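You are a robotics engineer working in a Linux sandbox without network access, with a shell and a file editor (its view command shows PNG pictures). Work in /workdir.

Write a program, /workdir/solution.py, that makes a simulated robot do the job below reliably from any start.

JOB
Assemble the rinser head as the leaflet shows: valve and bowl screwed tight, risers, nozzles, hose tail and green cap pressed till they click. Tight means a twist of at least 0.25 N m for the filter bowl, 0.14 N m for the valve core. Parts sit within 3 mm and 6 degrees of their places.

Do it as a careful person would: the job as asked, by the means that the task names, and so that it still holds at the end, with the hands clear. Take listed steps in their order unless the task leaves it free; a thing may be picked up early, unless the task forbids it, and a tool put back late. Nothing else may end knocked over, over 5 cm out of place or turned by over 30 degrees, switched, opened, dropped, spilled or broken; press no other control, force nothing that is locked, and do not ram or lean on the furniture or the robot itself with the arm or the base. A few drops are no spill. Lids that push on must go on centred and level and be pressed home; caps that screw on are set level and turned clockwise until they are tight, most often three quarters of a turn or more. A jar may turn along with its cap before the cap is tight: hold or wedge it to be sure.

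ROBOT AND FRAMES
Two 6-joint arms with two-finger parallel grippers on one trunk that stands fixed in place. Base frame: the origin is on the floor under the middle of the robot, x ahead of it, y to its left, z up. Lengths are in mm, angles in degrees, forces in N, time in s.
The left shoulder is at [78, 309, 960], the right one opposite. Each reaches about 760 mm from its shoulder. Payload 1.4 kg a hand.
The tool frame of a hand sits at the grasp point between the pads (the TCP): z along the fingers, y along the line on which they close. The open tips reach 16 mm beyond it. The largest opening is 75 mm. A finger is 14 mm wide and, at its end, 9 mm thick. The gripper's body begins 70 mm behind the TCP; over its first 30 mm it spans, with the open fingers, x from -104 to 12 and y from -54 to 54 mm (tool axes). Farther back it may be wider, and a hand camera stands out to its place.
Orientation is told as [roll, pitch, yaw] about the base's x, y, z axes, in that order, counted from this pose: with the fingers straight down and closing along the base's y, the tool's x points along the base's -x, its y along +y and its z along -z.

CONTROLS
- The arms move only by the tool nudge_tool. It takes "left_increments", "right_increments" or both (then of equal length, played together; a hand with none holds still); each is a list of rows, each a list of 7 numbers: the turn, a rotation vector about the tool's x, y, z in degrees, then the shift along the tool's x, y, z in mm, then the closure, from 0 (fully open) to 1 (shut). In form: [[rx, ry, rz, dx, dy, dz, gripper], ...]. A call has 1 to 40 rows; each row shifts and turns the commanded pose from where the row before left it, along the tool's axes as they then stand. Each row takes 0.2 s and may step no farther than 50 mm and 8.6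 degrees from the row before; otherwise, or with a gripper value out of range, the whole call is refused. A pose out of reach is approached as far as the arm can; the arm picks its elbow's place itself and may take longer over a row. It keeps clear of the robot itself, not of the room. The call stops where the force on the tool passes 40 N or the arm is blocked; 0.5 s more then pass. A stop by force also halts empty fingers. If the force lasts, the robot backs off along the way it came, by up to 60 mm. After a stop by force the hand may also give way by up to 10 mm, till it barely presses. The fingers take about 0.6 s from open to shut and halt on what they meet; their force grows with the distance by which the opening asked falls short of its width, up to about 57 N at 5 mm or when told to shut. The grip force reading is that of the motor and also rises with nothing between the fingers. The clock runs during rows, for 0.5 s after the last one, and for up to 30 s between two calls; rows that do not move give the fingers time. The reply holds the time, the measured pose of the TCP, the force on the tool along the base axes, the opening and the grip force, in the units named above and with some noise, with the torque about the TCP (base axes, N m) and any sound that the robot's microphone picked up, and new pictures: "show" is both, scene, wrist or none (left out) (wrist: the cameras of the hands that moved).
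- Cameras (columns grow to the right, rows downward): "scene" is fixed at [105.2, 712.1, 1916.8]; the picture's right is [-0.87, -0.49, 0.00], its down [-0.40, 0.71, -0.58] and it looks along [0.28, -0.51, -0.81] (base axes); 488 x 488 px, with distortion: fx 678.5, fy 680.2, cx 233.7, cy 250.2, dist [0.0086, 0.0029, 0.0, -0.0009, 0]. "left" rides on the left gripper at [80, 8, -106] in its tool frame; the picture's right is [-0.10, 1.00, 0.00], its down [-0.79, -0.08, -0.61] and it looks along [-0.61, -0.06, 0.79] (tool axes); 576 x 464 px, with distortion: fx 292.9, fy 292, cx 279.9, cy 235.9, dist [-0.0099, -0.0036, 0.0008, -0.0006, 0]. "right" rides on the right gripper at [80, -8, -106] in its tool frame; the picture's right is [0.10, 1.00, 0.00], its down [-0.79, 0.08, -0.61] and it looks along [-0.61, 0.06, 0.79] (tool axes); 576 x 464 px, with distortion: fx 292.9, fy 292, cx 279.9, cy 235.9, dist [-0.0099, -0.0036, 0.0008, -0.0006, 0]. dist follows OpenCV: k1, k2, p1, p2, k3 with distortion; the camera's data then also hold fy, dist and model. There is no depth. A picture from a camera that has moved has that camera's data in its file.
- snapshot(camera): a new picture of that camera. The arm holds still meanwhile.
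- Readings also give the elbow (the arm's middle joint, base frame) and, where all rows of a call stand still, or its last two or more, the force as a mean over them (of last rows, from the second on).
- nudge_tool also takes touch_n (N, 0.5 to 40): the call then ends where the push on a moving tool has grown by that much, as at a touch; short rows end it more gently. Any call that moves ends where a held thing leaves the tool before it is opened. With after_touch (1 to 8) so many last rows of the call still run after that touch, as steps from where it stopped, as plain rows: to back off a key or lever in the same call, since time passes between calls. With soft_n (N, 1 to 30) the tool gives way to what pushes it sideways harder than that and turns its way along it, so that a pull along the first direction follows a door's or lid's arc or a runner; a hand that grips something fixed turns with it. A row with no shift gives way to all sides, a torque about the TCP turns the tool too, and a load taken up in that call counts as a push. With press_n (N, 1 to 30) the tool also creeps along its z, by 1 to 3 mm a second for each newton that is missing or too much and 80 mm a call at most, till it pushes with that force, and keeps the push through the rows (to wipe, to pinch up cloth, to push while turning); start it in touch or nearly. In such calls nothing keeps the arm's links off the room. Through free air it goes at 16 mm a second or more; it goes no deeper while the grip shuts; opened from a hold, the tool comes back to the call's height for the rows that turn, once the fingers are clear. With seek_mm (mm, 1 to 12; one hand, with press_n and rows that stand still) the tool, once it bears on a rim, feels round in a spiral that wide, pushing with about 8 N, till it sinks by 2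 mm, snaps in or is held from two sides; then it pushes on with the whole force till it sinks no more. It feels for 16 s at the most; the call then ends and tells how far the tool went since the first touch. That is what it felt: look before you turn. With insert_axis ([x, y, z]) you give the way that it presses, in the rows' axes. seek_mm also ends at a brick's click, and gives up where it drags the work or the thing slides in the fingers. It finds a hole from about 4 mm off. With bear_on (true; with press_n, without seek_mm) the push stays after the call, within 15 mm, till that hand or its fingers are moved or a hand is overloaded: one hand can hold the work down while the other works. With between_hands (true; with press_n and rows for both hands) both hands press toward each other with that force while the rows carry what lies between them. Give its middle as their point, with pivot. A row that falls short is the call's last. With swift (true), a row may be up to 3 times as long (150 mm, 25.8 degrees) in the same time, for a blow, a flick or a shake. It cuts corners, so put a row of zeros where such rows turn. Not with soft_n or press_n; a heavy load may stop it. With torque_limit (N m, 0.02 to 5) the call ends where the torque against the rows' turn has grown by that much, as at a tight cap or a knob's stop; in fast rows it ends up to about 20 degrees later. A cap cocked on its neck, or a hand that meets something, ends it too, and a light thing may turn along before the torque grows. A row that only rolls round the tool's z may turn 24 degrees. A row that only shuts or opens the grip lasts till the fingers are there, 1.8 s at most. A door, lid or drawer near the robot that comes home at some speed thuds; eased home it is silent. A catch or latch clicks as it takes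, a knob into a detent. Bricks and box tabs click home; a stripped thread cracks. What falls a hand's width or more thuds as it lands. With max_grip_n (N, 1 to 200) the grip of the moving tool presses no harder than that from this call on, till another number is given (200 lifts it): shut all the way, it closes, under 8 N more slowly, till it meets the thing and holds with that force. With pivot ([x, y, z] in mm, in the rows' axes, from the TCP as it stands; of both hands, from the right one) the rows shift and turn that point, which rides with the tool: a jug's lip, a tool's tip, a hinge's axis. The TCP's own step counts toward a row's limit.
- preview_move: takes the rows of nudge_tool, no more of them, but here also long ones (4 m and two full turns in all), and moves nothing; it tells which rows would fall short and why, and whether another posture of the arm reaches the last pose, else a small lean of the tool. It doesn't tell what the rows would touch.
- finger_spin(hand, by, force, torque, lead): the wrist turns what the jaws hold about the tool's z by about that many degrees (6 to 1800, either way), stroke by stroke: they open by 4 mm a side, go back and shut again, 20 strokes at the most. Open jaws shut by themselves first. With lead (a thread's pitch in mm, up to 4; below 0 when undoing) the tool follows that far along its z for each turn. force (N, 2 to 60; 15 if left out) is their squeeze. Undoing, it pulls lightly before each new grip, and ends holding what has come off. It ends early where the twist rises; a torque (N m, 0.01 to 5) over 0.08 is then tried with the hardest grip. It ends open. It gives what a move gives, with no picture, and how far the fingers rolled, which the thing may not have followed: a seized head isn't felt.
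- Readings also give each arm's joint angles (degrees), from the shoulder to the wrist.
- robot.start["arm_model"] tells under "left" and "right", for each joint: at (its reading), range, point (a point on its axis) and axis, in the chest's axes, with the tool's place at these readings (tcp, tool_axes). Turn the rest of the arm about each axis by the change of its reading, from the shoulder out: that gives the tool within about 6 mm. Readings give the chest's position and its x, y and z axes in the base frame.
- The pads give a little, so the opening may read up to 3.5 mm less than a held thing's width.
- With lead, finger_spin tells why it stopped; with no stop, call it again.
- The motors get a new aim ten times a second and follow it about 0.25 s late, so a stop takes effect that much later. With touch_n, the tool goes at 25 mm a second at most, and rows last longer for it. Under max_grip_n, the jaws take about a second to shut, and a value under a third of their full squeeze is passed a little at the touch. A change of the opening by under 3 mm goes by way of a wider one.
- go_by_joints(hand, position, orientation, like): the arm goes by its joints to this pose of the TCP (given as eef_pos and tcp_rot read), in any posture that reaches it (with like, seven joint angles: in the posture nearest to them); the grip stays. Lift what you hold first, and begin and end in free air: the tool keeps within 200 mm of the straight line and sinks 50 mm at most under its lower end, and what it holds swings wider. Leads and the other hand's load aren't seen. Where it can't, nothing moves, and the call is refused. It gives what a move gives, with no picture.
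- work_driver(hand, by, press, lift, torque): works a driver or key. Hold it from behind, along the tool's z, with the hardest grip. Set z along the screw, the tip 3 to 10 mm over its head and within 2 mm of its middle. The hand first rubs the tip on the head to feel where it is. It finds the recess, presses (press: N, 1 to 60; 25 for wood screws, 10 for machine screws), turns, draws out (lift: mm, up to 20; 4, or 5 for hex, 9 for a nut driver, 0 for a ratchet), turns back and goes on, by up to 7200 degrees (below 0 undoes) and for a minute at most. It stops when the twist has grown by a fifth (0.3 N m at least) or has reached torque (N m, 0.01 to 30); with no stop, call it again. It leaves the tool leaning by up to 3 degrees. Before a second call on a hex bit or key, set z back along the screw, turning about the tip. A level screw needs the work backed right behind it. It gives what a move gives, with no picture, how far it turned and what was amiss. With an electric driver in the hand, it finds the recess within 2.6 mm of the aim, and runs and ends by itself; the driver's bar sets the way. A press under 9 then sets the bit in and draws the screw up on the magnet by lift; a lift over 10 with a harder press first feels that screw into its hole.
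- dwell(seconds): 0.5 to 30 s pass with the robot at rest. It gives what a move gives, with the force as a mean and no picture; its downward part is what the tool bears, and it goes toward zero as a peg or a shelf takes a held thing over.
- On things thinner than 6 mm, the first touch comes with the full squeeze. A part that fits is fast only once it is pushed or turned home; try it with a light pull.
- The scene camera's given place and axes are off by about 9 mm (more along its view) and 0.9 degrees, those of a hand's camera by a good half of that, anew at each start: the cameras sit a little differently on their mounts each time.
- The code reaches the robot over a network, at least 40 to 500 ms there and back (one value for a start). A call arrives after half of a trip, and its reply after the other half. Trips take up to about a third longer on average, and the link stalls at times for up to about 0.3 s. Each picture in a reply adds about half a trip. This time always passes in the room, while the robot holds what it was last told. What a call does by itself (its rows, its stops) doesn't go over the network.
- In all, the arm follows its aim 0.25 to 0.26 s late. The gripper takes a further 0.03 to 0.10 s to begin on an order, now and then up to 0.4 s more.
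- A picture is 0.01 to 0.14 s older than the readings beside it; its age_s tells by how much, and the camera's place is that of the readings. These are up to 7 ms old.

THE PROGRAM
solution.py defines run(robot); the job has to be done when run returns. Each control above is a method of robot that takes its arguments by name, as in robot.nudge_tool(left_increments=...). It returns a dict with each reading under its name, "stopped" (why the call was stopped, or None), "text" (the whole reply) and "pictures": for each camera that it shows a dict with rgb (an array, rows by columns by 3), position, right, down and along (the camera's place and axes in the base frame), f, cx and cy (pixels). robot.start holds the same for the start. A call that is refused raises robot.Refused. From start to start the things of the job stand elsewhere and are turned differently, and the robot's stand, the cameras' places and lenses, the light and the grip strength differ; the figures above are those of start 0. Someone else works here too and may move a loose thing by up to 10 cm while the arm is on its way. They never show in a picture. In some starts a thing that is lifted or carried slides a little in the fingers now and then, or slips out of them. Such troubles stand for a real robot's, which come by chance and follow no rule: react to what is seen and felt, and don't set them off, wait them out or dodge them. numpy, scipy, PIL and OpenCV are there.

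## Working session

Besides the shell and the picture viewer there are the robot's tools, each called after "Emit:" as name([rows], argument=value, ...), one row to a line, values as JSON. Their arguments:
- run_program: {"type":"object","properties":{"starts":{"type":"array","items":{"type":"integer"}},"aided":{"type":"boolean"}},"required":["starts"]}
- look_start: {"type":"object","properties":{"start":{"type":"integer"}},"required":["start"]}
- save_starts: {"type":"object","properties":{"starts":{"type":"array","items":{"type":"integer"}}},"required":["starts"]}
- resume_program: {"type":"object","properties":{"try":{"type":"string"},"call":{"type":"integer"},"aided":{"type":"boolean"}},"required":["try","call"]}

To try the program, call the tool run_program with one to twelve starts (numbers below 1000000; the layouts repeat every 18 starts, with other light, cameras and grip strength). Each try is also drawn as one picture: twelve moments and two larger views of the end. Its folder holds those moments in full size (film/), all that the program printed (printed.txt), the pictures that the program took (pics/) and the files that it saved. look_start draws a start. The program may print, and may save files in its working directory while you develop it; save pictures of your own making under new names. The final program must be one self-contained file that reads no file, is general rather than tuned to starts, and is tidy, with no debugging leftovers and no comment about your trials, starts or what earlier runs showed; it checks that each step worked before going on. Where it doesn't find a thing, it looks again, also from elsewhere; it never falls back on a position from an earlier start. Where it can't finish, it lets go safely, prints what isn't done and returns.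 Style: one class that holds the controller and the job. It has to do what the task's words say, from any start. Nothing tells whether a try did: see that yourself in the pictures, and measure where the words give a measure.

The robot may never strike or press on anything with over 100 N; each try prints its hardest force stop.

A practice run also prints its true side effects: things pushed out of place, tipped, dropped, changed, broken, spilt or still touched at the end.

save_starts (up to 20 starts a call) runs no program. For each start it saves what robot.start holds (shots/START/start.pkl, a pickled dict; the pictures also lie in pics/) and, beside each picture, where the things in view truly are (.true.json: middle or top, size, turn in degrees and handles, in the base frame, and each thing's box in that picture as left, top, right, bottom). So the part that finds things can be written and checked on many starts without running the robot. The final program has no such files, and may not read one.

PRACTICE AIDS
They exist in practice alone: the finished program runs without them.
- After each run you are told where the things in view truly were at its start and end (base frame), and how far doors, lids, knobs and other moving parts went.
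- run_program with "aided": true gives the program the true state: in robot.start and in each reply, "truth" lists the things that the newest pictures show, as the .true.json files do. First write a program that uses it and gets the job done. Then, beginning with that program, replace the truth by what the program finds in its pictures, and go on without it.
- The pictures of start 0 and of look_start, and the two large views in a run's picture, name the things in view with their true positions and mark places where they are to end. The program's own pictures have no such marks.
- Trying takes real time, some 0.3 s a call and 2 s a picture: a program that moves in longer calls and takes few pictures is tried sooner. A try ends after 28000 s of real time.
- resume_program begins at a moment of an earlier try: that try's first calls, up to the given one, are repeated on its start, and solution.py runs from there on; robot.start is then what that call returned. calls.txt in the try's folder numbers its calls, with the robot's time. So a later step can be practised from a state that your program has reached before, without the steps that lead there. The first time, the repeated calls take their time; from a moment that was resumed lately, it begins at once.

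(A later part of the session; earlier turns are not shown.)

```bash
cd /workdir; cat src/a_geometry.py; cat src/b_shapes.py
```

```text
import itertools
from types import SimpleNamespace as Record

import cv2
import numpy as np
from scipy.optimize import least_squares
from scipy.spatial.transform import Rotation

# ---------------------------------------------------------------- frames (4 x 4, mm and degrees)

X, Y, Z = np.eye(3)
HANDS = ("left", "right")
FINGERS_DOWN = np.diag([-1.0, 1.0, -1.0])
inv = np.linalg.inv
norm = np.linalg.norm


def unit(v):
    v = np.asarray(v, float)
    return v / np.maximum(norm(v, axis=-1, keepdims=True), 1e-9)


def frame(place=(0, 0, 0), axes=np.eye(3)):
    pose = np.eye(4)
    pose[:3, :3], pose[:3, 3] = axes, place
    return pose


def turn(vector):
    return frame(axes=cv2.Rodrigues(np.radians(np.array(vector, float)))[0])


def shift(x=0.0, y=0.0, z=0.0):
    return frame((x, y, z))


def twist(step):
    """The frame shifted by step[:3] and turned by the rotation vector step[3:]."""
    return frame(step[:3]) @ turn(step[3:])


def untwist(pose):
    return np.r_[pose[:3, 3], Rotation.from_matrix(pose[:3, :3]).as_rotvec(degrees=True)]


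def planar(x, y, z, yaw):
    return shift(x, y, z) @ turn(Z * yaw)


def apply(pose, points):
    return np.asarray(points, float) @ pose[:3, :3].T + pose[:3, 3]


def heading(v):
    return np.degrees(np.arctan2(v[1], v[0]))


def angle_between(a, b):
    return np.degrees(np.arccos(np.clip(unit(a) @ unit(b), -1, 1)))


def ring(count):
    a = np.arange(count) * 2 * np.pi / count
    return np.c_[np.cos(a), np.sin(a), np.zeros(count)]


# ---------------------------------------------------------------- the arms

SIDE = {"left": -1, "right": 1}
SHOULDER = {hand: np.array([60.0, -300.0 * SIDE[hand], 960.0]) for hand in HANDS}
UPPER_ARM, FOREARM, ELBOW_STEP, WRIST_LINK, SHOULDER_STEP = 264.0, 245.0, 60.0, 74.0, 20.0
WRIST_TO_TCP = np.array([44.4, 0.0, 166.2])
JOINT_LOW = np.array([-148.0, -88, 20, -88, 2, -118])
JOINT_HIGH = np.array([173.0, 118, 175, 88, 178, 118])
JOINT_LAG = np.array([0.25, 0.75, 0.55, 0.37, 0.43, 0.4])  # how far friction keeps a joint from its aim
BACKLASH = np.array([0.16, 0.06, 0.02, 0.01, 0.03, 0.05])
JOINT_PLAY = np.array([0.1, 0.1, 0.05, 0.1, 0.18, 0.1])  # what is left unknown of a joint's angle


def forward(hand, q):
    side = SIDE[hand]
    pitch = np.radians(np.cumsum(q[1:4]))
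    sin, cos = np.sin(pitch), np.cos(pitch)
    out = SHOULDER_STEP + UPPER_ARM * sin[0] + FOREARM * sin[1] - ELBOW_STEP * cos[1] + WRIST_LINK * sin[2]
    up = UPPER_ARM * cos[0] + FOREARM * cos[1] + ELBOW_STEP * sin[1] + WRIST_LINK * cos[2]
    wrist = planar(*SHOULDER[hand], side * q[0]) @ shift(out, 0, up) @ turn(Y * sum(q[1:4]))
    return wrist @ turn(X * side * (q[4] - 90)) @ turn(Z * side * q[5]) @ frame(WRIST_TO_TCP)


def inverse(hand, pose):
    """Joint angles for one pose or a stack of poses; NaN where out of reach."""
    side, axes = SIDE[hand], pose[..., :3, :3]
    wrist = pose[..., :3, 3] - SHOULDER[hand] - axes @ WRIST_TO_TCP
    swing = np.arctan2(wrist[..., 1], wrist[..., 0])
    sin, cos = np.sin(swing)[..., None], np.cos(swing)[..., None]
    ahead = cos * axes[..., 0, :] + sin * axes[..., 1, :]
    aside = cos * axes[..., 1, :] - sin * axes[..., 0, :]
    pitch = np.arctan2(ahead[..., 2], axes[..., 2, 2]) % (2 * np.pi)
    out = np.hypot(wrist[..., 0], wrist[..., 1]) - SHOULDER_STEP - WRIST_LINK * np.sin(pitch)
    up = wrist[..., 2] - WRIST_LINK * np.cos(pitch)
    lower = np.hypot(FOREARM, ELBOW_STEP)
    stretch = (out ** 2 + up ** 2 - UPPER_ARM ** 2 - lower ** 2) / (2 * UPPER_ARM * lower)
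    bend = np.arccos(np.where(np.abs(stretch) <= 1, stretch, np.nan))
    shoulder = np.arctan2(out, up) - np.arctan2(lower * np.sin(bend), UPPER_ARM + lower * np.cos(bend))
    elbow = bend + np.arctan2(ELBOW_STEP, FOREARM)
    yaw = np.pi / 2 - side * np.arcsin(np.clip(aside[..., 2], -1, 1))
    roll = side * np.arctan2(aside[..., 0], aside[..., 1])
    return np.degrees(np.stack([side * swing, shoulder, elbow, pitch - shoulder - elbow, yaw, roll], -1))


def joint_margin(q):
    return np.nan_to_num(np.minimum(q - JOINT_LOW, JOINT_HIGH - q).min(-1), nan=-99.0)


def tool_pose(place, azimuth, lean=0.0, roll=0.0):
    """The fingers point down, their tips leaning toward the azimuth; the camera is behind them at roll 0."""
    return planar(*place, azimuth) @ turn(-Y * lean) @ frame(axes=FINGERS_DOWN) @ turn(Z * roll)


def slopes_of(function, count, step=0.01):
    """The value of a vector function at zero, and its derivatives there."""
    value = function(np.zeros(count))
    return value, np.stack([function(step * way) - value for way in np.eye(count)], 1) / step


def bent(q, lag):
    """The links' angles for the motors' angles q, which trail their aim by lag: sag under gravity, and backlash."""
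    r = np.radians(q)
    sag = [0, 0.59 * np.sin(r[1]) - 0.49, 0.44, 0.92 * np.sin(r[1:4].sum()) - 0.14 * np.cos(r[5]) - 0.27,
           0.61 * np.cos(r[4]) + 0.17 * np.sin(r[5]), 0]
    return q + sag - BACKLASH * np.tanh(2 * np.nan_to_num(lag) / JOINT_LAG)


def true_forward(hand, q, error):
    """The tool's pose for an arm whose error holds six joint offsets and a shift of its base."""
    return frame(error[6:9]) @ forward(hand, q + error[:6])


def error_prior(hand):
    """Information on an arm's error: it turns the tool by degrees, but shifts it by little."""
    q = inverse(hand, tool_pose(SHOULDER[hand] + [320, 0, -40], 0))
    slopes = slopes_of(lambda error: true_forward(hand, q, error)[:3, 3], 9)[1]
    return slopes.T @ slopes / 2.0 ** 2 + np.diag(np.array([0.7, 0.35, 0.25, 2.8, 2.5, 2.5, 14, 4, 1.2]) ** -2)


# ---------------------------------------------------------------- the shapes of things

TABLE = 740.0
BENCH = np.array([[322.0, -480.0], [700.0, 540.0]])  # the stretch of table that the arms work on


def block(colour, size, at):
    """A box whose underside has its middle at the given point."""
    half = np.array(size) / 2
    return Record(colour=colour, half=half, middle=at + half * Z, radii=None)


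def drum(colour, low, high, radii, bore=0.0, at=(0.0, 0.0)):
    """An upright cylinder or cone, with a bore; with no height it is only a mark on a face."""
    radii = np.ones(2) * radii
    half = np.array([radii.max(), radii.max(), (high - low) / 2])
    return Record(colour=colour, half=half, middle=np.r_[at, (low + high) / 2], radii=radii, bore=bore)


DECK = 24.6  # height of the manifold's top face
RISER_PORTS = ((-60.0, 46.0), (60.0, 46.0))
HOSE_PORT, VALVE_BOSS, NECK = (-90.0, -35.0), (-22.0, -35.0), (68.0, -35.0)
BAR_HOLES = (-75.0, -25.0, 25.0, 75.0)

SHAPES = {
    "manifold": [block("grey", (239.3, 149.5, 20.6), (0, 0, DECK - 20.6)),
                 *(drum("blue", DECK, DECK + 1.8, 12.4, 8.2, port) for port in RISER_PORTS),
                 drum("blue", DECK, DECK + 1.8, 10.35, 6.1, HOSE_PORT),
                 drum("brass", DECK, DECK + 6.3, 11.25, 7.4, VALVE_BOSS),
                 drum("grey", DECK, DECK + 11, 18.35, 15.7, NECK), drum("grey", DECK, DECK + 14.4, 5.45, 0, NECK)],
    "board": [block("wood", (299.5, 209.6, 9), (0, 0, 0)), block("wood", (290, 39.8, 16.6), (0, -78, 9)),
              block("wood", (9.5, 56, 7.5), (0, 0, 9)),
              *(drum("brown", 25.6, 25.6, r, 0, (50 * k - 125, -78)) for k, r in enumerate([5.7] * 4 + [6.6, 7.6]))],
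    "bar": [block("blue", (196, 26, 26), (0, 0, 0)), *(drum("navy", 26, 26, 5, 0, (x, 0)) for x in BAR_HOLES)],
    "riser": [drum("white", 0, 60, 8, 4.5)],
    "nozzle": [drum("yellow", 0, 7, 4.8), drum("yellow", 7, 18, 9), drum("yellow", 18, 25, (9, 5))],
    "seal": [drum("red", 0, 4, 24, 20)],
    "cartridge": [drum("blue", 0, 3, 15, 6.5), drum("white", 3, 57, 14.5), drum("blue", 57, 60, 15, 6.5)],
    "bowl": [drum("black", 0, 12, 24.5, 19), drum("glass", 12, 64, 23)],
    "core": [drum("steel", 0, 16, 7), drum("steel", 16, 29, 12.5), drum("steel", 29, 40, 3.7)],
    "cap": [drum("green", 0, 9, 8), drum("green", 9, 19, 17), drum("green", 19, 21, (17, 14.5))],
    "tail": [drum("brass", 0, 14, 5.5), drum("brass", 14, 24, 10), drum("brass", 24, 46, 5.3, 2.7)],
}
LANDMARKS = ("manifold", "board")
PARTS = {"bar": 1, "seal": 1, "cap": 1, "nozzle": 4, "cartridge": 1, "riser": 2, "bowl": 1, "tail": 1, "core": 1}
KEY_COLOUR = {"bar": "blue", "seal": "red", "cap": "green", "nozzle": "yellow", "cartridge": "white", "riser": "white",
              "bowl": "glass", "tail": "brass", "core": "steel"}
TILTS = {"bar": (0,), "seal": (0,), "cap": (0, 52, 180), "nozzle": (0, 90, 122, 180), "cartridge": (0, 90),
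         "riser": (0, 90), "bowl": (0, 90, 180), "tail": (0, 72, 102), "core": (0, 71, 128)}  # how each can rest
HEIGHT = {kind: max(s.middle[2] + s.half[2] for s in shape) for kind, shape in SHAPES.items()}
RADIUS = {kind: max(s.half[1] for s in shape) for kind, shape in SHAPES.items()}
SIZE = {kind: norm([max(s.half[0] for s in shape), RADIUS[kind] * (shape[0].radii is None), HEIGHT[kind] / 2]) + 1
        for kind, shape in SHAPES.items()}


def middle_of(thing):
    return apply(thing.pose, Z * HEIGHT[thing.kind] / 2)


def distance_to(shape, points):
    """Signed distance from points, given in the shape's own frame, to its surface."""
    nearest = np.full(points.shape[:-1], np.inf)
    for solid in shape:
        local = points - solid.middle
        if solid.radii is None:
            over = np.abs(local) - solid.half
        elif solid.half[2] > 0:
            out = np.hypot(local[..., 0], local[..., 1])
            wall = out - np.interp(local[..., 2], [-solid.half[2], solid.half[2]], solid.radii)
            if solid.bore:
                wall = np.maximum(wall, solid.bore - out)
            over = np.stack([wall, np.abs(local[..., 2]) - solid.half[2]], -1)
        else:
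            continue
        nearest = np.minimum(nearest, norm(np.maximum(over, 0), axis=-1) + np.minimum(over.max(-1), 0))
    return nearest


def edges_of(solid, eye):
    """Yields runs of points on the edges of a solid as seen from the eye, with their tangents."""
    def line(a, b):
        count = int(np.clip(norm(b - a) / 2.5, 2, 24))
        return a + (b - a) * (np.arange(count)[:, None] + 0.5) / count, np.tile(unit(b - a), (count, 1))

    if solid.radii is None:
        for axis, a, b in itertools.product(range(3), (-1, 1), (-1, 1)):
            if solid.half[axis] > 6:
                ends = [solid.middle + solid.half * np.roll([end, a, b], axis) for end in (-1, 1)]
                yield line(*ends)
        return
    ends = [solid.middle - Z * solid.half[2], solid.middle + Z * solid.half[2]]
    for end, radius in list(zip(ends, solid.radii))[:2 if solid.half[2] else 1]:
        for size in filter(None, (radius, solid.bore)):
            spokes = ring(int(np.clip(2.5 * size, 12, 40)))
            yield end + size * spokes, np.cross(Z, spokes)
    local = eye - solid.middle
    if solid.half[2] > 2:
        slope = (solid.radii[1] - solid.radii[0]) / (2 * solid.half[2])
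        grazing = (solid.radii.mean() + slope * local[2]) / max(norm(local[:2]), 1e-6)
        if abs(grazing) < 1:
            for sense in (-1, 1):
                spoke = turn(Z * (heading(local) + sense * np.degrees(np.arccos(grazing))))[:3, 0]
                yield line(ends[0] + spoke * solid.radii[0], ends[1] + spoke * solid.radii[1])


def hidden_by(shape, points, eye, steps=(0.8, 2, 4, 7, 11, 16, 23, 32, 45)):
    rays = points[:, None] + unit(eye - points)[:, None] * np.array(steps)[:, None]
    return distance_to(shape, rays).min(1) < -0.2


def outline(shape, eye):
    """The visible edges of a shape: points, tangents, the way into their solid, and its colour."""
    runs = [(points, tangents, solid.middle - points, np.full(len(points), COLOUR[solid.colour]))
            for solid in shape for points, tangents in edges_of(solid, eye)]
    fields = [np.concatenate(field) for field in zip(*runs)]
    seen = ~hidden_by(shape, fields[0], eye)
    return [field[seen] for field in fields]


def skin_of(shape, count):
    """About so many points spread over a shape's surface, with normals scaled by area, and colours."""
    solids = [solid for solid in shape if solid.half[2] > 0]
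    step = np.sqrt(sum(7 * solid.half @ np.roll(solid.half, 1) for solid in solids) / count)

    def spread(half):
        number = max(int(round(2 * half / step)), 1)
        return (np.arange(number) + 0.5) * 2 * half / number - half, 2 * half / number

    rows = []
    for solid in solids:
        patches = []
        if solid.radii is None:
            for axis, sense in itertools.product(range(3), (-1, 1)):
                depth, (us, du), (vs, dv) = solid.half[axis], *map(spread, np.roll(solid.half, -axis)[1:])
                patches += [(np.roll([sense * depth, u, v], axis), np.roll(X, axis) * sense * du * dv)
                            for u in us for v in vs]
        else:
            heights, tall = spread(solid.half[2])
            taper = (solid.radii[0] - solid.radii[1]) / (2 * solid.half[2])
            bands = [(solid.radii.mean() - taper * z, z, tall, taper * tall) for z in heights]
            for sense, radius in zip((-1, 1), solid.radii):
                offsets, wide = spread((radius - solid.bore) / 2)
                bands += [((radius + solid.bore) / 2 + r, sense * solid.half[2], 0, sense * wide) for r in offsets]
            for radius, z, out, up in bands:
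                spokes = ring(max(int(2 * np.pi * radius / step), 4))
                patches += [(s * radius + Z * z, (s * out + Z * up) * 2 * np.pi * radius / len(spokes)) for s in spokes]
        rows += [(solid.middle + point, normal, COLOUR[solid.colour]) for point, normal in patches]
    points, normals, colours = map(np.array, zip(*rows))
    outside = distance_to(shape, points + 0.3 * unit(normals)) > 0
    return Record(points=points[outside], normals=normals[outside], colours=colours[outside])


def corners_of(shape):
    """Points along the edges of a shape, among them those that it can rest on."""
    return np.vstack([points for solid in shape if solid.half[2] > 0 for points, _ in edges_of(solid, solid.middle)])


SKIN = {kind: skin_of(SHAPES[kind], 200) for kind in PARTS}
CORNERS = {kind: corners_of(SHAPES[kind]) for kind in PARTS}

# One finger at no opening, in the tool's frame: its outer edge nearest the camera, its inner edge farthest from it.
FINGER_OUTER = np.array([[6.8, 2.5, 13.9], [7.2, 7.1, -13.5], [8.5, 21.6, -52.0], [5.8, 23.7, -66.2]])
FINGER_INNER = np.array([[4.7, 0.0, 14.5], [-4.4, 0.0, 14.4], [-16.5, -0.2, 0.1], [-45.6, 1.6, -33.2]])


def finger_edges(gap):
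    share = np.linspace(0.12, 0.88, 7)[:, None]
    points, tangents = [], []
    for side, corners in itertools.product((1, -1), (FINGER_OUTER, FINGER_INNER)):
        corners = (corners + Y * gap / 2) * [1, side, 1]
        for a, b in zip(corners, corners[1:]):
            points.append(a + (b - a) * share)
            tangents.append(np.tile(unit(b - a), (len(share), 1)))
    for side in (1, -1):
        points.append([(FINGER_OUTER[0] * [1, 0.5, 1] + Y * gap / 2) * [1, side, 1]] * 2)
        tangents.append([Y] * 2)
    return np.vstack(points), np.vstack(tangents)
```

```bash
cd /workdir; cat src/c_vision.py
```

```text
# ---------------------------------------------------------------- pictures

def project(view, points):
    """Pixels of points given in the camera's frame."""
    depth = np.maximum(points[..., 2], 1.0)
    x, y = points[..., 0] / depth, points[..., 1] / depth
    k1, k2, p1, p2, k3 = view.dist
    r2 = np.minimum(x * x + y * y, 3.0)
    scale = 1 + r2 * (k1 + r2 * (k2 + r2 * k3))
    u = x * scale + 2 * p1 * x * y + p2 * (r2 + 2 * x * x)
    v = y * scale + 2 * p2 * x * y + p1 * (r2 + 2 * y * y)
    return np.stack([u, v], -1) * view.focal + view.centre


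def pixels_of(view, points):
    return project(view, apply(inv(view.eye), points))


def sample(image, pixels, how=cv2.INTER_LINEAR):
    """The image's values at an array of pixels; zero outside it."""
    flat = np.clip(pixels.reshape(-1, 2), -9, 9999).astype(np.float32)
    grid = np.resize(flat, (len(flat) // 1024 + 1, min(len(flat) + 1, 1024), 2))
    values = cv2.remap(image, grid, None, how).reshape(-1, *image.shape[2:])
    return values[:len(flat)].reshape(pixels.shape[:-1] + image.shape[2:]).astype(np.float32)


def is_clear(view, pixels):
    return sample(view.clear, pixels, cv2.INTER_NEAREST) > 0


def share_of(view, colour, pixels):
    return sample(view.colours[colour], pixels) / 255


def clear_of_gripper(view, mount, margin=7):
    """1 where the picture shows the room, 0 where it shows the hand."""
    mask = np.zeros(view.rgb.shape[:2], np.uint8)
    mask[3:-3, 3:-3] = 1
    for side in (1, -1):
        corners = (np.vstack([FINGER_OUTER, FINGER_INNER[::-1]]) + Y * view.gap / 2) * [1, side, 1]
        polygon = np.round(project(view, apply(inv(mount), corners))).astype(np.int32)
        cv2.fillPoly(mask, [polygon], 0)
        cv2.polylines(mask, [polygon], True, 0, 2 * margin)
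    mask[int(project(view, apply(inv(mount), FINGER_OUTER[2]))[1]):] = 0
    return mask


def over_bench(view):
    """1 where the picture shows the bench or something with the bench behind it."""
    rows, columns = np.mgrid[:view.rgb.shape[0], :view.rgb.shape[1]].astype(np.float32)
    rays = np.dstack([(columns - view.centre[0]) / view.focal[0], (rows - view.centre[1]) / view.focal[1],
                      np.ones_like(rows)]) @ view.eye[:3, :3].T
    hits = view.eye[:2, 3] + rays[..., :2] * (view.eye[2, 3] - TABLE) / np.maximum(-rays[..., 2:], 1e-3)
    return view.clear * ((hits > BENCH[0]) & (hits < BENCH[1])).all(-1).astype(np.uint8)


def cloth_colour(view):
    """Log colour of the table cloth, which tells the picture's exposure and cast; None if too little shows."""
    xs, ys = (np.arange(low, high, 6.0) for low, high in BENCH.T)
    pixels = pixels_of(view, np.stack(np.meshgrid(xs, ys, TABLE), -1).reshape(-1, 3))
    logs = np.log(sample(view.rgb, pixels[is_clear(view, pixels)]) + 4)
    if len(logs) < 60:
        return None
    logs = logs[logs[:, 1] < logs[:, [0, 2]].mean(1)]
    if len(logs) < 30:
        return None
    centre = np.median(logs[logs.sum(1) <= np.median(logs.sum(1))], 0)
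    for _ in range(4):
        weight = np.exp(-((logs - centre) ** 2).sum(1) / 0.2)
        centre = weight @ logs / weight.sum()
    return centre


def colour_features(rgb, cloth):
    red, green, blue = np.moveaxis(np.log(rgb + np.float32(4)) - cloth, -1, 0)
    return np.stack([red - green, blue - green, (red + green + blue) / 3], -1).astype(np.float32)


LOOKS_LIKE = {("white", "steel"): 0.35, ("steel", "white"): 0.3, ("glass", "black"): 0.7, ("black", "glass"): 0.45,
              ("blue", "navy"): 0.8, ("brass", "brown"): 0.4}


def colour_shares(rgb, cloth):
    """For each named colour, a picture of how likely each pixel shows it, from 0 to 255."""
    features = colour_features(rgb, cloth)
    likelihood = np.zeros((len(COLOUR),) + rgb.shape[:2], np.float32)
    for name, weight, mean, (a, b, c, d, e, f) in PALETTE:
        whiten = np.float32([[a, b, c], [0, d, e], [0, 0, f]])
        apart = cv2.transform(features, np.c_[whiten, -whiten @ mean].astype(np.float32))
        likelihood[COLOUR[name]] += weight * a * d * f / (1 + cv2.transform(apart * apart, np.ones((1, 3))) / 9) ** 6
    shares = likelihood / (likelihood.sum(0) + 1e-3)
    for (name, other), part in LOOKS_LIKE.items():
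        shares[COLOUR[name]] += part * likelihood[COLOUR[other]] / (likelihood.sum(0) + 1e-3)
    return (255 * np.minimum(shares, 1)).astype(np.uint8)


def normals_of(view, pose, points, tangents):
    """Pixels of edge points on a body at that pose in the camera's frame, and the edges' normals there."""
    pixels = project(view, apply(pose, points))
    along = unit(project(view, apply(pose, points + 0.05 * tangents)) - pixels)
    return pixels, along[:, ::-1] * [-1, 1]


def strongest(response, offsets, reach):
    """Offset and height of the best peak in each row, with a liking for near ones."""
    index = np.clip((response / (1 + (offsets / reach) ** 2 / 2)).argmax(1), 1, len(offsets) - 2)
    before, peak, after = (response[np.arange(len(index)), index + k] for k in (-1, 0, 1))
    fraction = np.clip(0.5 * (before - after) / np.minimum(before - 2 * peak + after, -1e-6), -1, 1)
    offset = offsets[index] + fraction * (offsets[1] - offsets[0])
    return offset, peak * (np.abs(offset) < reach)


def contrast_edges(view, pixels, normals, reach):
    """How far along each normal the picture's sharpest step lies, and a weight from 0 to 1."""
    offsets = np.arange(-reach - 1.5, reach + 1.6, 0.5)
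    lines = pixels[:, None] + offsets[:, None] * normals[:, None]
    aside = 0.8 * normals[:, None, ::-1] * [-1, 1]
    colours = sum(sample(view.rgb, lines + k * aside, cv2.INTER_CUBIC) for k in (-1, 0, 1)) / 3
    offset, step = strongest(norm(colours[:, 2:] - colours[:, :-2], axis=-1), offsets[1:-1], reach)
    return offset, np.clip((step - 4) / (0.1 * colours.mean((1, 2)) + 6), 0, 1)


def colour_edges(view, pixels, outward, colours, reach):
    """How far along each normal the expected colour ends, and a weight from 0 to 1."""
    offsets = np.arange(-reach - 4, reach + 4.1)
    share = np.zeros((len(pixels), len(offsets)))
    for colour in np.unique(colours):
        mine = colours == colour
        share[mine] = share_of(view, colour, pixels[mine, None] + offsets[:, None] * outward[mine, None])
    total = np.cumsum(share, 1)
    step = (total[:, 2:-4] - total[:, :-6] + share[:, :-6] - total[:, 6:] + total[:, 3:-3]) / 3
    offset, step = strongest(step, offsets[3:-3], reach)
    return offset, np.clip(2 * step - 0.4, 0, 1)


def fit_shape(shape, views, pose_of, doubt, reaches, screens=()):
    """Fits a shape to the edges in the views.

    pose_of(x) is its pose for the parameters x, whose doubt is a covariance or a list of spreads. Each reach,
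    in pixels, is one round of looking for edges. Screens are other things that may hide it. Where there are
    several views, each may slip a little. The result holds the pose, the parameters with their information
    matrix, and how many edge points were looked for and how many matched.
    """
    count = len(doubt)
    prior = np.eye(count + 2 * len(views)) * (0.5 if len(views) > 1 else 1e4)
    prior[:count, :count] = inv(doubt if np.ndim(doubt) == 2 else np.diag(np.square(doubt)))
    x, information, matched, sought = np.zeros(len(prior)), prior, 0, 0
    for reach in reaches:
        pose, moves = slopes_of(lambda change: pose_of(x[:count] + change).ravel(), count)
        pose, rows = pose.reshape(4, 4), []
        for index, view in enumerate(views):
            to_camera, slip = inv(view.eye), slice(count + 2 * index, count + 2 * index + 2)
            points, tangents, inward, colours = outline(shape, apply(inv(pose), view.eye[:3, 3]))
            pixels, normals = normals_of(view, to_camera @ pose, points, tangents)
            keep = is_clear(view, pixels) & ~screened(screens, apply(pose, points), view)
            if keep.sum() < 4:
                continue
            points, inward, colours, pixels, normals = (a[keep] for a in (points, inward, colours, pixels, normals))
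            inside = project(view, apply(to_camera @ pose, points + 0.05 * inward)) - pixels
            normals = normals * np.where((inside * normals).sum(1) > 0, -1, 1)[:, None]
            if reach > 3:
                offset, weight = colour_edges(view, pixels + x[slip], normals, colours, reach)
            else:
                offset, weight = contrast_edges(view, pixels + x[slip], normals, reach)
            slopes = np.zeros((len(points), len(x)))
            for k in range(count):
                moved = project(view, apply(to_camera @ (pose + 0.01 * moves[:, k].reshape(4, 4)), points))
                slopes[:, k] = ((moved - pixels) * normals).sum(1) / 0.01
            slopes[:, slip] = normals
            rows.append((slopes, offset, weight))
        if not rows:
            break
        slopes, offsets, weights = map(np.concatenate, zip(*rows))
        change = np.zeros(len(x))
        for scale in (reach, reach / 2, reach / 3, reach / 4, reach / 4):
            trust = weights / (1 + ((slopes @ change - offsets) / scale) ** 2) / max(reach / 2, 0.8) ** 2
            information = slopes.T @ (slopes * trust[:, None]) + prior
            change = np.linalg.solve(information, slopes.T @ (trust * offsets) - prior @ x)
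        x = x + change
        matched, sought = (weights * (np.abs(slopes @ change - offsets) < 0.8)).sum(), len(offsets)
    return Record(pose=pose_of(x[:count]), x=x[:count], doubt=inv(information)[:count, :count],
                  matched=matched, sought=sought, quality=matched / max(sought, 10))


def screened(things, points, view):
    """Which of the points one of the things hides from the view."""
    hidden, eye = np.zeros(len(points), bool), view.eye[:3, 3]
    rays = unit(eye - points)
    for thing in things:
        offset = middle_of(thing) - points
        along = np.maximum((offset * rays).sum(1), 0)
        near = ~hidden & (norm(offset - along[:, None] * rays, axis=1) < SIZE[thing.kind])
        if near.any():
            local = inv(thing.pose)
            steps = np.maximum(along[near, None] + np.arange(-SIZE[thing.kind], SIZE[thing.kind], 4), 2)
            probes = apply(local, points[near, None] + rays[near, None] * steps[..., None])
            hidden[near] = distance_to(SHAPES[thing.kind], probes).min(1) < 0.5
    return hidden


def colour_match(kind, poses, views, screens=()):
    """How well the views' colours suit a part at each of the poses, which differ in their place only.

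    Returns the net area that matches, in square mm a view, and the area that shows.
    """
    skin, net, area = SKIN[kind], np.zeros(len(poses)), 0.0
    pose = poses[len(poses) // 2]
    for view in views:
        eye = apply(inv(pose), view.eye[:3, 3])
        facing = (skin.normals * unit(eye - skin.points)).sum(1)
        shown = np.flatnonzero(facing > 0)
        shown = shown[~hidden_by(SHAPES[kind], skin.points[shown], eye, (2, 6, 12, 22))]
        shown = shown[~screened(screens, apply(pose, skin.points[shown]), view)]
        pixels = pixels_of(view, skin.points[shown] @ pose[:3, :3].T + poses[:, None, :3, 3])
        share = np.zeros(pixels.shape[:2])
        for colour in np.unique(skin.colours[shown]):
            mine = skin.colours[shown] == colour
            share[:, mine] = share_of(view, colour, pixels[:, mine])
        weight = sample(view.bench, pixels, cv2.INTER_NEAREST) * facing[shown]
        net += ((np.minimum(1.4 * share, 1) - 0.45) * weight).sum(1) / 0.55 / len(views)
        area += weight[len(poses) // 2].sum() / len(views)
    return net, area


def fit_mount(views, mount):
    """Where the camera truly sits on the hand, from the edges of the fingers; with its information matrix."""
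    gradients = []
    for view in views:
        smooth = cv2.GaussianBlur(np.sqrt(view.rgb, dtype=np.float32).mean(-1), (0, 0), 1.2)
        gradients.append(np.dstack([cv2.Sobel(smooth, cv2.CV_32F, 1, 0), cv2.Sobel(smooth, cv2.CV_32F, 0, 1)]))
    first = views[0]
    points, tangents = finger_edges(np.mean([view.gap for view in views]))
    normals = normals_of(first, inv(mount), points, tangents)[1]
    best = np.zeros(3)
    for step, count in ((1.5, 8), (0.5, 3)):
        tries = best + step * np.array(list(itertools.product(range(-count, count + 1), repeat=3)))
        pixels = project(first, apply(inv(mount), points) - tries[:, None])
        score = sum(np.minimum(np.abs((sample(g, pixels) * normals).sum(-1)), 1.5).sum(1) for g in gradients)
        best = tries[score.argmax()]
    x, spread = np.r_[best, 0, 0, 0], np.array([4, 4, 4, 0.3, 0.3, 0.3])
    for reach in (3, 2, 2, 1.5):
        pixels = project(first, apply(inv(mount @ twist(x)), points))
        offsets, weights = np.stack([contrast_edges(view, pixels, normals, reach) for view in views], 1)
        edges = pixels + offsets[..., None] * normals
        weights = np.sqrt(weights * (pixels[:, 1] < 330) / len(views))

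        def misses(values):
            miss = ((project(first, apply(inv(mount @ twist(values)), points)) - edges) * normals).sum(-1)
            return np.r_[(weights * miss / np.hypot(0.5, miss * 2 / reach)).ravel(), values / spread]

        fit = least_squares(misses, x)
        x = fit.x
    return x, fit.jac.T @ fit.jac


def plan_view(view, colour, height, cell):
    """A colour's share, and where the view tells it, laid out on a level plane over the bench."""
    xs, ys = (np.arange(low - 40, high + 40, cell) for low, high in BENCH.T)
    grid = np.stack(np.meshgrid(xs, ys, height), -1)[:, :, 0]
    pixels = pixels_of(view, grid)
    clear = is_clear(view, pixels)
    return grid, share_of(view, COLOUR[colour], pixels) * clear, clear


def search_flat(kind, view, near=None, cell=4.0):
    """The level poses of a large flat thing that suit the view best, near a given pose or anywhere."""
    shape = SHAPES[kind]
    top = shape[0].middle[2] + shape[0].half[2]
    planes = {}
    for colour in {solid.colour for solid in shape}:
        grid, share, clear = plan_view(view, colour, TABLE + top, cell)
        planes[colour] = (share - 0.5 * clear if colour == shape[0].colour else share).astype(np.float32)
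    half = int(norm(shape[0].half[:2]) / cell) + 3
    span = np.arange(-half, half + 1) * cell
    patch = np.stack(np.meshgrid(span, span, 0.0), -1)[:, :, 0]
    yaws = np.arange(0, 360, 4) if near is None else heading(near[:, 0]) + np.arange(-9, 10, 3)
    allowed = True if near is None else norm(grid[..., :2] - near[:2, 3], axis=-1) < 50
    best, found = 0.2 if near is not None else 0.4, []
    for yaw in yaws:
        local, score = apply(turn(-Z * yaw), patch), 0
        for colour, plane in planes.items():
            if colour == shape[0].colour:
                kernel = (np.abs(local[..., :2]) < shape[0].half[:2]).all(-1)
            else:
                kernel = sum(3 * np.exp(-norm(local[..., :2] - s.middle[:2], axis=-1) ** 2 / 500)
                             for s in shape if s.colour == colour)
            score = score + cv2.filter2D(plane, -1, kernel.astype(np.float32), borderType=cv2.BORDER_CONSTANT)
        score = score * allowed / (2 * shape[0].half[0] * shape[0].half[1] / cell ** 2)
        if score.max() > best:
            best, found = score.max(), [planar(*grid.reshape(-1, 3)[score.argmax(), :2], TABLE, yaw)]
    return found if near is not None else found + [pose @ turn(Z * 180) for pose in found]


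def marks_shown(kind, view, pose):
    """How many of a landmark's ports or holes lie in the clear part of the view."""
    return is_clear(view, pixels_of(view, apply(pose, [solid.middle for solid in SHAPES[kind][1:]]))).sum()
```

```bash
cd /workdir; cat src/d_calib.py src/e_find.py; cat dev/boot.py
```

```text
# ---------------------------------------------------------------- the controller and the job

SIGHT_DOUBT = np.diag([0.15] * 3 + [0.003] * 3)


class RinserAssembly:
    """Finds the parts with the hand cameras and builds the rinser head from them."""

    def __init__(self, robot):
        self.robot, self.reading = robot, robot.start
        self.aim = {hand: self.tool_reading(hand) for hand in HANDS}
        self.error = {hand: np.zeros(15) for hand in HANDS}  # joint offsets, base shift, camera seat
        self.error_doubt, self.mount_seen, self.mount_told, self.cloth = {}, {}, {}, {}
        self.sightings, self.landmarks, self.parts = [], {}, []

    # ------------------------------------------------------------ calibration

    def tool_reading(self, hand):
        axes = Rotation.from_euler("xyz", self.reading[hand + "_tcp_rot"], degrees=True).as_matrix()
        return frame(self.reading[hand + "_eef_pos"], axes @ FINGERS_DOWN)

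    def joints(self, hand):
        return np.delete(np.array(self.reading[hand + "_joint angles"], float), 2)

    def links(self, hand):
        return bent(self.joints(hand), inverse(hand, self.aim[hand]) - self.joints(hand))

    def tool(self, hand):
        """Where the tool truly is."""
        rounding = inv(forward(hand, self.joints(hand))) @ self.tool_reading(hand)
        return true_forward(hand, self.links(hand), self.error[hand]) @ rounding

    def mount(self, hand):
        return self.mount_told[hand] @ twist(self.error[hand][9:])

    def raw_view(self, hand):
        picture = self.reading["pictures"][hand]
        left, _, right = np.linalg.svd(np.array([picture["right"], picture["down"], picture["along"]], float).T)
        told = frame(picture["position"], left @ right)
        return Record(hand=hand, rgb=np.ascontiguousarray(picture["rgb"]), dist=picture["dist"], q=self.links(hand),
                      focal=np.array([picture["f"], picture["fy"]]), centre=np.array([picture["cx"], picture["cy"]]),
                      gap=self.reading[hand + "_finger_gap"], on_tool=inv(self.tool_reading(hand)) @ told,
                      on_arm=inv(forward(hand, self.joints(hand))) @ told)

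    def eye_of(self, view, change=np.zeros(15)):
        error = self.error[view.hand] + change
        return true_forward(view.hand, view.q, error) @ view.on_arm @ twist(error[9:])

    def eye_doubt(self, view):
        """Covariances of the camera's pose: from the arm's unknown error, and from the play of its joints."""
        back = inv(self.eye_of(view))
        slopes = slopes_of(lambda change: untwist(back @ self.eye_of(view, change)), 15)[1]
        play = slopes[:, :6] * JOINT_PLAY
        return slopes @ self.error_doubt[view.hand] @ slopes.T, play @ play.T + SIGHT_DOUBT

    def develop(self, view):
        """Adds to a raw view the camera's true pose, the hand's outline and the colours."""
        view.eye, view.clear = self.eye_of(view), clear_of_gripper(view, self.mount(view.hand))
        cloth, usual = cloth_colour(view), self.cloth[view.hand]
        exposure = 0 if cloth is None or np.ptp(cloth - usual) > 0.06 else np.clip((cloth - usual).mean(), -0.4, 0.4)
        view.colours, view.bench = colour_shares(view.rgb, usual + exposure), over_bench(view)
        return view

    def know_camera(self, views):
        """Learns a hand camera's seat and colour cast from its first raw views."""
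        hand, first = views[0].hand, views[0].on_tool
        self.mount_told[hand] = first @ twist(np.mean([untwist(inv(first) @ view.on_tool) for view in views], 0))
        self.mount_seen[hand] = fit_mount(views, self.mount_told[hand])
        self.error[hand][9:] = self.mount_seen[hand][0]
        for view in views:
            view.eye, view.clear = self.eye_of(view), clear_of_gripper(view, self.mount(hand))
        self.cloth[hand] = np.median([c for c in map(cloth_colour, views) if c is not None], 0)
        self.adjust()

    def adjust(self):
        """One least-squares step for both arms' errors and the landmarks' poses, from all sightings."""
        size = 15 * len(HANDS) + 3 * len(LANDMARKS)
        information, pull = np.eye(size) * 1e-4, np.zeros(size)
        for k, hand in enumerate(HANDS):
            arm, seat = slice(15 * k, 15 * k + 9), slice(15 * k + 9, 15 * k + 15)
            seen, weight = self.mount_seen.get(hand, (np.zeros(6), np.eye(6)))
            information[arm, arm] += error_prior(hand)
            information[seat, seat] += weight
            pull[arm] -= error_prior(hand) @ self.error[hand][:9]
            pull[seat] -= weight @ (self.error[hand][9:] - seen)
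        for sighting in self.sightings:
            def miss(change):
                pose = self.landmarks[sighting.kind].pose @ planar(*change[15:17], 0, change[17])
                return untwist(inv(self.eye_of(sighting.view, change[:15])) @ pose @ inv(sighting.pose))

            now, slopes = slopes_of(miss, 18)
            play = slopes[:, :6] * JOINT_PLAY
            weight = inv(sighting.doubt + play @ play.T + SIGHT_DOUBT)
            if sighting.weighed:
                weight /= max(1, now @ weight @ now / 12)
            sighting.weighed = True
            index = np.r_[15 * HANDS.index(sighting.view.hand) + np.arange(15),
                          30 + 3 * LANDMARKS.index(sighting.kind) + np.arange(3)]
            information[np.ix_(index, index)] += slopes.T @ weight @ slopes
            pull[index] -= slopes.T @ weight @ now
        doubt = inv(information)
        step = doubt @ pull
        for k, hand in enumerate(HANDS):
            mine = slice(15 * k, 15 * k + 15)
            self.error[hand], self.error_doubt[hand] = self.error[hand] + step[mine], doubt[mine, mine]
        for kind, (x, y, yaw) in zip(LANDMARKS, step[30:].reshape(-1, 3)):
            if kind in self.landmarks:
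                self.landmarks[kind].pose = self.landmarks[kind].pose @ planar(x, y, 0, yaw)

    def sight(self, kind, view, guess, doubt, reaches, screens=()):
        """Measures a landmark's full pose from one view, whose own pose has that doubt."""
        return fit_shape(SHAPES[kind], [view], lambda x: view.eye @ twist(x) @ inv(view.eye) @ guess,
                         doubt, reaches, screens)

    def add_sighting(self, kind, view):
        """Looks for a landmark in a view, and improves the calibration if it shows well."""
        view.eye, known = self.eye_of(view), self.landmarks.get(kind)
        doubt = 4 * sum(self.eye_doubt(view))
        if known and np.trace(doubt[3:, 3:]) < 4:
            guesses = [known.pose]
        else:
            guesses = search_flat(kind, view, known and known.pose)
        guesses = [pose for pose in guesses if marks_shown(kind, view, pose) >= 4]
        doubt = doubt + np.diag([9, 9, 9, 0.1, 0.1, 0.1])
        fits = [(self.sight(kind, view, pose, doubt, (14, 7, 4, 3, 2)), pose) for pose in guesses]
        if not fits:
            return
        fit, guess = max(fits, key=lambda pair: pair[0].matched)
        fit = self.sight(kind, view, fit.pose, [20, 20, 20, 4, 4, 4], (1.5, 1.5))
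        if fit.matched > 60 and fit.quality > 0.45:
            self.landmarks.setdefault(kind, Record(kind=kind, pose=guess))
            self.sightings.append(Record(view=view, kind=kind, pose=inv(view.eye) @ fit.pose, doubt=fit.doubt,
                                         weighed=False))
            self.adjust()

    def calibrate(self, views):
        """Finds the manifold and the board in the views and learns from them where the hands truly are."""
        def coverage(pair):
            slab = SHAPES[pair[0]][0]
            share = plan_view(pair[1], slab.colour, TABLE + slab.middle[2] + slab.half[2], 8.0)[1]
            return cv2.blur(share, (33, 33)).max() / slab.half[0] / slab.half[1]

        for kind, view in sorted(itertools.product(LANDMARKS, views), key=coverage, reverse=True):
            self.add_sighting(kind, view)
        self.adjust()
        for view in views:
            view.eye = self.eye_of(view)
            information, pull = inv(self.eye_doubt(view)[1]), np.zeros(6)
            for sighting in (s for s in self.sightings if s.view is view):
                weight = inv(sighting.doubt + SIGHT_DOUBT)
                information += weight
                pull += weight @ untwist(inv(view.eye) @ self.landmarks[sighting.kind].pose @ inv(sighting.pose))
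            view.eye = view.eye @ twist(np.linalg.solve(information, pull))
            view.bench = over_bench(view)

    # ------------------------------------------------------------ finding the parts

    def things(self, but=()):
        return [thing for thing in [*self.landmarks.values(), *self.parts] if all(thing is not b for b in but)]

    def floor_under(self, points):
        """Height of the table, the board or the manifold under each point."""
        floor = np.full(points.shape[:-1], TABLE)
        for thing in self.landmarks.values():
            local = apply(inv(thing.pose), points)
            for solid in (s for s in SHAPES[thing.kind] if s.radii is None):
                over = (np.abs(local - solid.middle)[..., :2] < solid.half[:2] - 1).all(-1)
                floor = np.where(over, np.maximum(floor, TABLE + solid.middle[2] + solid.half[2]), floor)
        return floor

    def rested(self, kind, poses):
        """The poses, raised or lowered till the part touches what is beneath it."""
        points = CORNERS[kind] @ np.swapaxes(poses[..., :3, :3], -1, -2) + poses[..., None, :3, 3]
        poses = poses.copy()
        poses[..., 2, 3] += (self.floor_under(points) - points[..., 2]).max(-1)
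        return poses

    def likely_spots(self, kind, views, count, near=None, within=np.inf, but=()):
        """Places on the bench where the views agree on a part's colour, the likeliest first."""
        cell = 4.0
        xs, ys = (np.arange(low + 8, high - 8, cell) for low, high in BENCH.T)
        if near is not None:
            xs, ys = xs[np.abs(xs - near[0]) < within + 30], ys[np.abs(ys - near[1]) < within + 30]
        grid = np.stack(np.meshgrid(xs, ys, TABLE), -1)[:, :, 0]
        grid[..., 2] = self.floor_under(grid)
        votes = 0
        for height in {min(RADIUS[kind], HEIGHT[kind] / 2), HEIGHT[kind] / 2}:
            points, total, seen = grid + Z * height, 0, 0.5
            for view in views:
                pixels = pixels_of(view, points)
                weight = sample(view.bench, pixels, cv2.INTER_NEAREST) * (300 / norm(points - view.eye[:3, 3], axis=-1))
                total, seen = total + weight * share_of(view, COLOUR[KEY_COLOUR[kind]], pixels), seen + weight
            level = total / seen
            for thing in self.things(but):
                if thing.kind != "board":
                    level[distance_to(SHAPES[thing.kind], apply(inv(thing.pose), points)) < 4] = 0
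            votes = np.maximum(votes, level)
        votes = cv2.GaussianBlur(votes ** 2, (0, 0), (0.8 if kind == "seal" else 0.35) * SIZE[kind] / cell)
        peaks = (votes == cv2.dilate(votes, np.ones((5, 5)))) & (votes > 0.015)
        if near is not None:
            peaks &= norm(grid[..., :2] - near[:2], axis=-1) < within
        return grid[peaks][np.argsort(-votes[peaks])[:count]]

    def best_views(self, views, point, count):
        """The views that show a point and its surroundings best."""
        def worth(view):
            pixels = pixels_of(view, point + 15 * ring(8))
            return sample(view.bench, pixels, cv2.INTER_NEAREST).mean() / norm(point - view.eye[:3, 3])

        return [view for view in sorted(views, key=worth, reverse=True)[:count] if worth(view) > 0]

    def refined(self, kind, pose, views, reaches, screens, level=False):
        """A resting part's pose fitted to its edges, with a score that is about 2 at best."""
        for rounds in (reaches[:-2], reaches[-2:]):
            middle = apply(pose, Z * HEIGHT[kind] / 2)
            lean = 0.01 if level else 1.5 if kind == "bar" else 6
            fit = fit_shape(SHAPES[kind], views, lambda x: frame(middle) @ twist(x) @ frame(-middle) @ pose,
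                            [6, 6, 4 if kind == "bar" and not level else 1.2, lean, lean, 10], rounds, screens)
            pose = self.rested(kind, fit.pose) if rounds is not reaches[-2:] and kind != "bar" else fit.pose
        net, area = colour_match(kind, fit.pose[None], views, screens)
        return Record(kind=kind, pose=fit.pose, seat=None, net=net[0], quality=fit.quality,
                      score=net[0] / (area + 15) + fit.quality)

    def identify(self, kind, views, spot, but=()):
        """The pose near a spot in which a part of this kind suits the views best, or None."""
        views = self.best_views(views, spot + Z * 10, 4)
        screens = [thing for thing in self.things(but)
                   if thing.kind != "board" and norm(middle_of(thing) - spot) < SIZE[thing.kind] + SIZE[kind] + 60]
        steps = np.arange(-3, 4) * np.clip(SIZE[kind] / 8, 2.5, 6)
        places = np.array([frame(spot + [dx, dy, 0]) for dx in steps for dy in steps])
        tries = []
        for tilt in TILTS[kind] if views else ():
            yaws = range(0, 180, 6) if kind == "bar" else range(0, 360, 20) if tilt % 180 else (0,)
            for yaw in yaws[:len(yaws) // 2] if tilt and kind in ("riser", "cartridge") else yaws:
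                poses = self.rested(kind, places @ turn(Z * yaw) @ turn(Y * tilt) @ shift(z=-HEIGHT[kind] / 2))
                net = colour_match(kind, poses, views, screens)[0]
                tries.append((net.max(), tilt, poses[net.argmax()]))
        tries.sort(key=lambda attempt: -attempt[0])
        chosen = []
        for net, tilt, pose in tries:
            new = all(angle_between(pose[:3, 2], other[:3, 2]) > 45 for other in chosen)
            if new and net > 0.55 * tries[0][0] > 0 and len(chosen) < 5:
                chosen.append(pose)
        fits = []
        for pose in chosen:
            fits.append(self.refined(kind, pose, views, (8, 4, 3, 2, 1.5), screens))
            lean = angle_between(fits[-1].pose[:3, 2], Z)
            if lean < (1.5 if kind == "bar" else 6) or lean > 172:
                fits[-1] = self.refined(kind, self.levelled(fits[-1]), views, (3, 2, 1.5), screens, level=True)
        most = max([fit.net for fit in fits] + [1])
        return max(fits, key=lambda fit: fit.score + 0.5 * fit.net / most, default=None)

    def levelled(self, part):
        """A nearly upright or inverted part's pose, made exactly so."""
        axes = turn(Z * heading(part.pose[:, 0])) @ turn(X * (0 if part.pose[2, 2] > 0 else 180))
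        return self.rested(part.kind, frame(middle_of(part)) @ axes @ shift(z=-HEIGHT[part.kind] / 2))

    def search(self, kind, views, count, near=None, within=np.inf, but=()):
        """Up to so many loose parts of a kind, apart from those already known."""
        fits = [self.identify(kind, views, spot, but) for spot in
                self.likely_spots(kind, views, count + 3, near, within, but)]
        found = []
        for fit in sorted(filter(None, fits), key=lambda fit: -fit.score):
            others = [thing for thing in self.things(but) + found if thing.kind != "board"]
            points = apply(fit.pose, SKIN[kind].points)
            inside = max((np.mean(distance_to(SHAPES[o.kind], apply(inv(o.pose), points)) < 1) for o in others), default=0)
            if fit.score > 0.8 and inside < 0.12 and len(found) < count:
                found.append(fit)
        return found

import sys,os; sys.path.insert(0,'/workdir/dev')
import pickle,time,glob
def assemble(): return ''.join(open(f).read() for f in sorted(glob.glob('/workdir/src/[a-z]_*.py')))
_src=assemble(); _fn=f'/tmp/rinser_{os.getpid()}.py'; open(_fn,'w').write(_src); exec(compile(_src,_fn,'exec'))
cv2.setNumThreads(1)
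import vw
np.set_printoptions(precision=2,suppress=True,linewidth=200)
KIND={'rinser manifold':'manifold','bowl seal':'seal','filter cartridge':'cartridge','spray bar':'bar','filter bowl':'bowl','hose tail':'tail','valve core':'core','valve cap':'cap','riser pipe':'riser','spray nozzle':'nozzle','rinser parts board':'board'}
def runname(s): return f'00{6 if s<9 else 7}_start{s}'
def load(s):
    P=vw.pics(runname(s)); J=RinserAssembly(Record(start=P[0][3])); V=[]; T={}
    for i,c,p,r in P:
        if 'cmd' in r: J.aim={h:frame(*r['cmd'][h]) for h in HANDS}
        if c!='scene': J.reading=r; v=J.raw_view(c); v.tag=r.get('tag'); V.append(v)
        for t in r.get('truth',[]):
            if t['name'] in KIND and not any(k[0]==KIND[t['name']] and norm(np.subtract(k[1],t['centre']))<8 for k in T): T[KIND[t['name']],tuple(t['centre'])]=t
    return J,V,[dict(t,kind=k[0]) for k,t in T.items()]
def overlay(v,things,z=2,box=None,gain=1,label=None):
    im=cv2.resize(np.clip(v.rgb*float(gain),0,255).astype(np.uint8),None,fx=z,fy=z,interpolation=cv2.INTER_CUBIC)
    for kind,pose in things:
        pts=outline(SHAPES[kind],(inv(pose)@v.eye)[:3,3])[0]
        for u in pixels_of(v,apply(pose,pts)):
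            if np.abs(u).max()<2000: cv2.circle(im,tuple(np.round((u+.5)*z-.5).astype(int)),1 if z>1.5 else 0,(255,0,255),-1)
    if box is not None:
        c,w=box; u=np.round((pixels_of(v,c)+.5)*z).astype(int); im=cv2.getRectSubPix(im,(int(w*z),int(w*z)),(float(u[0]),float(u[1])))
    im=np.ascontiguousarray(im[::-1,::-1])
    if label is not None: cv2.putText(im,str(label),(3,12),0,0.45,(80,255,80),1)
    return im
def pmap(f,items):
    import multiprocessing as mp
    with mp.get_context('fork').Pool(2) as p: return p.map(f,items,1)
def upright(t): return planar(*t['centre'][:2],t['foot_top_z'][0],t['yaw'])
def tcache(s): return pickle.load(open(f'/workdir/cache/t{s}.pkl','rb'))
PAINT=dict(cloth=(60,45,60),wood=(150,120,80),grey=(110,120,130),blue=(40,100,255),brass=(255,120,0),steel=(255,0,255),black=(0,0,0),white=(255,255,255),yellow=(255,255,0),red=(255,0,0),glass=(0,200,200),green=(0,220,0),brown=(70,30,0),navy=(0,0,120))
def painted(v): return np.clip(np.tensordot(v.colours/255,np.array([PAINT[n] for n in COLOUR],float),(0,0))*(.4+.6*v.clear[...,None]),0,255).astype(np.uint8)[::-1,::-1]
```

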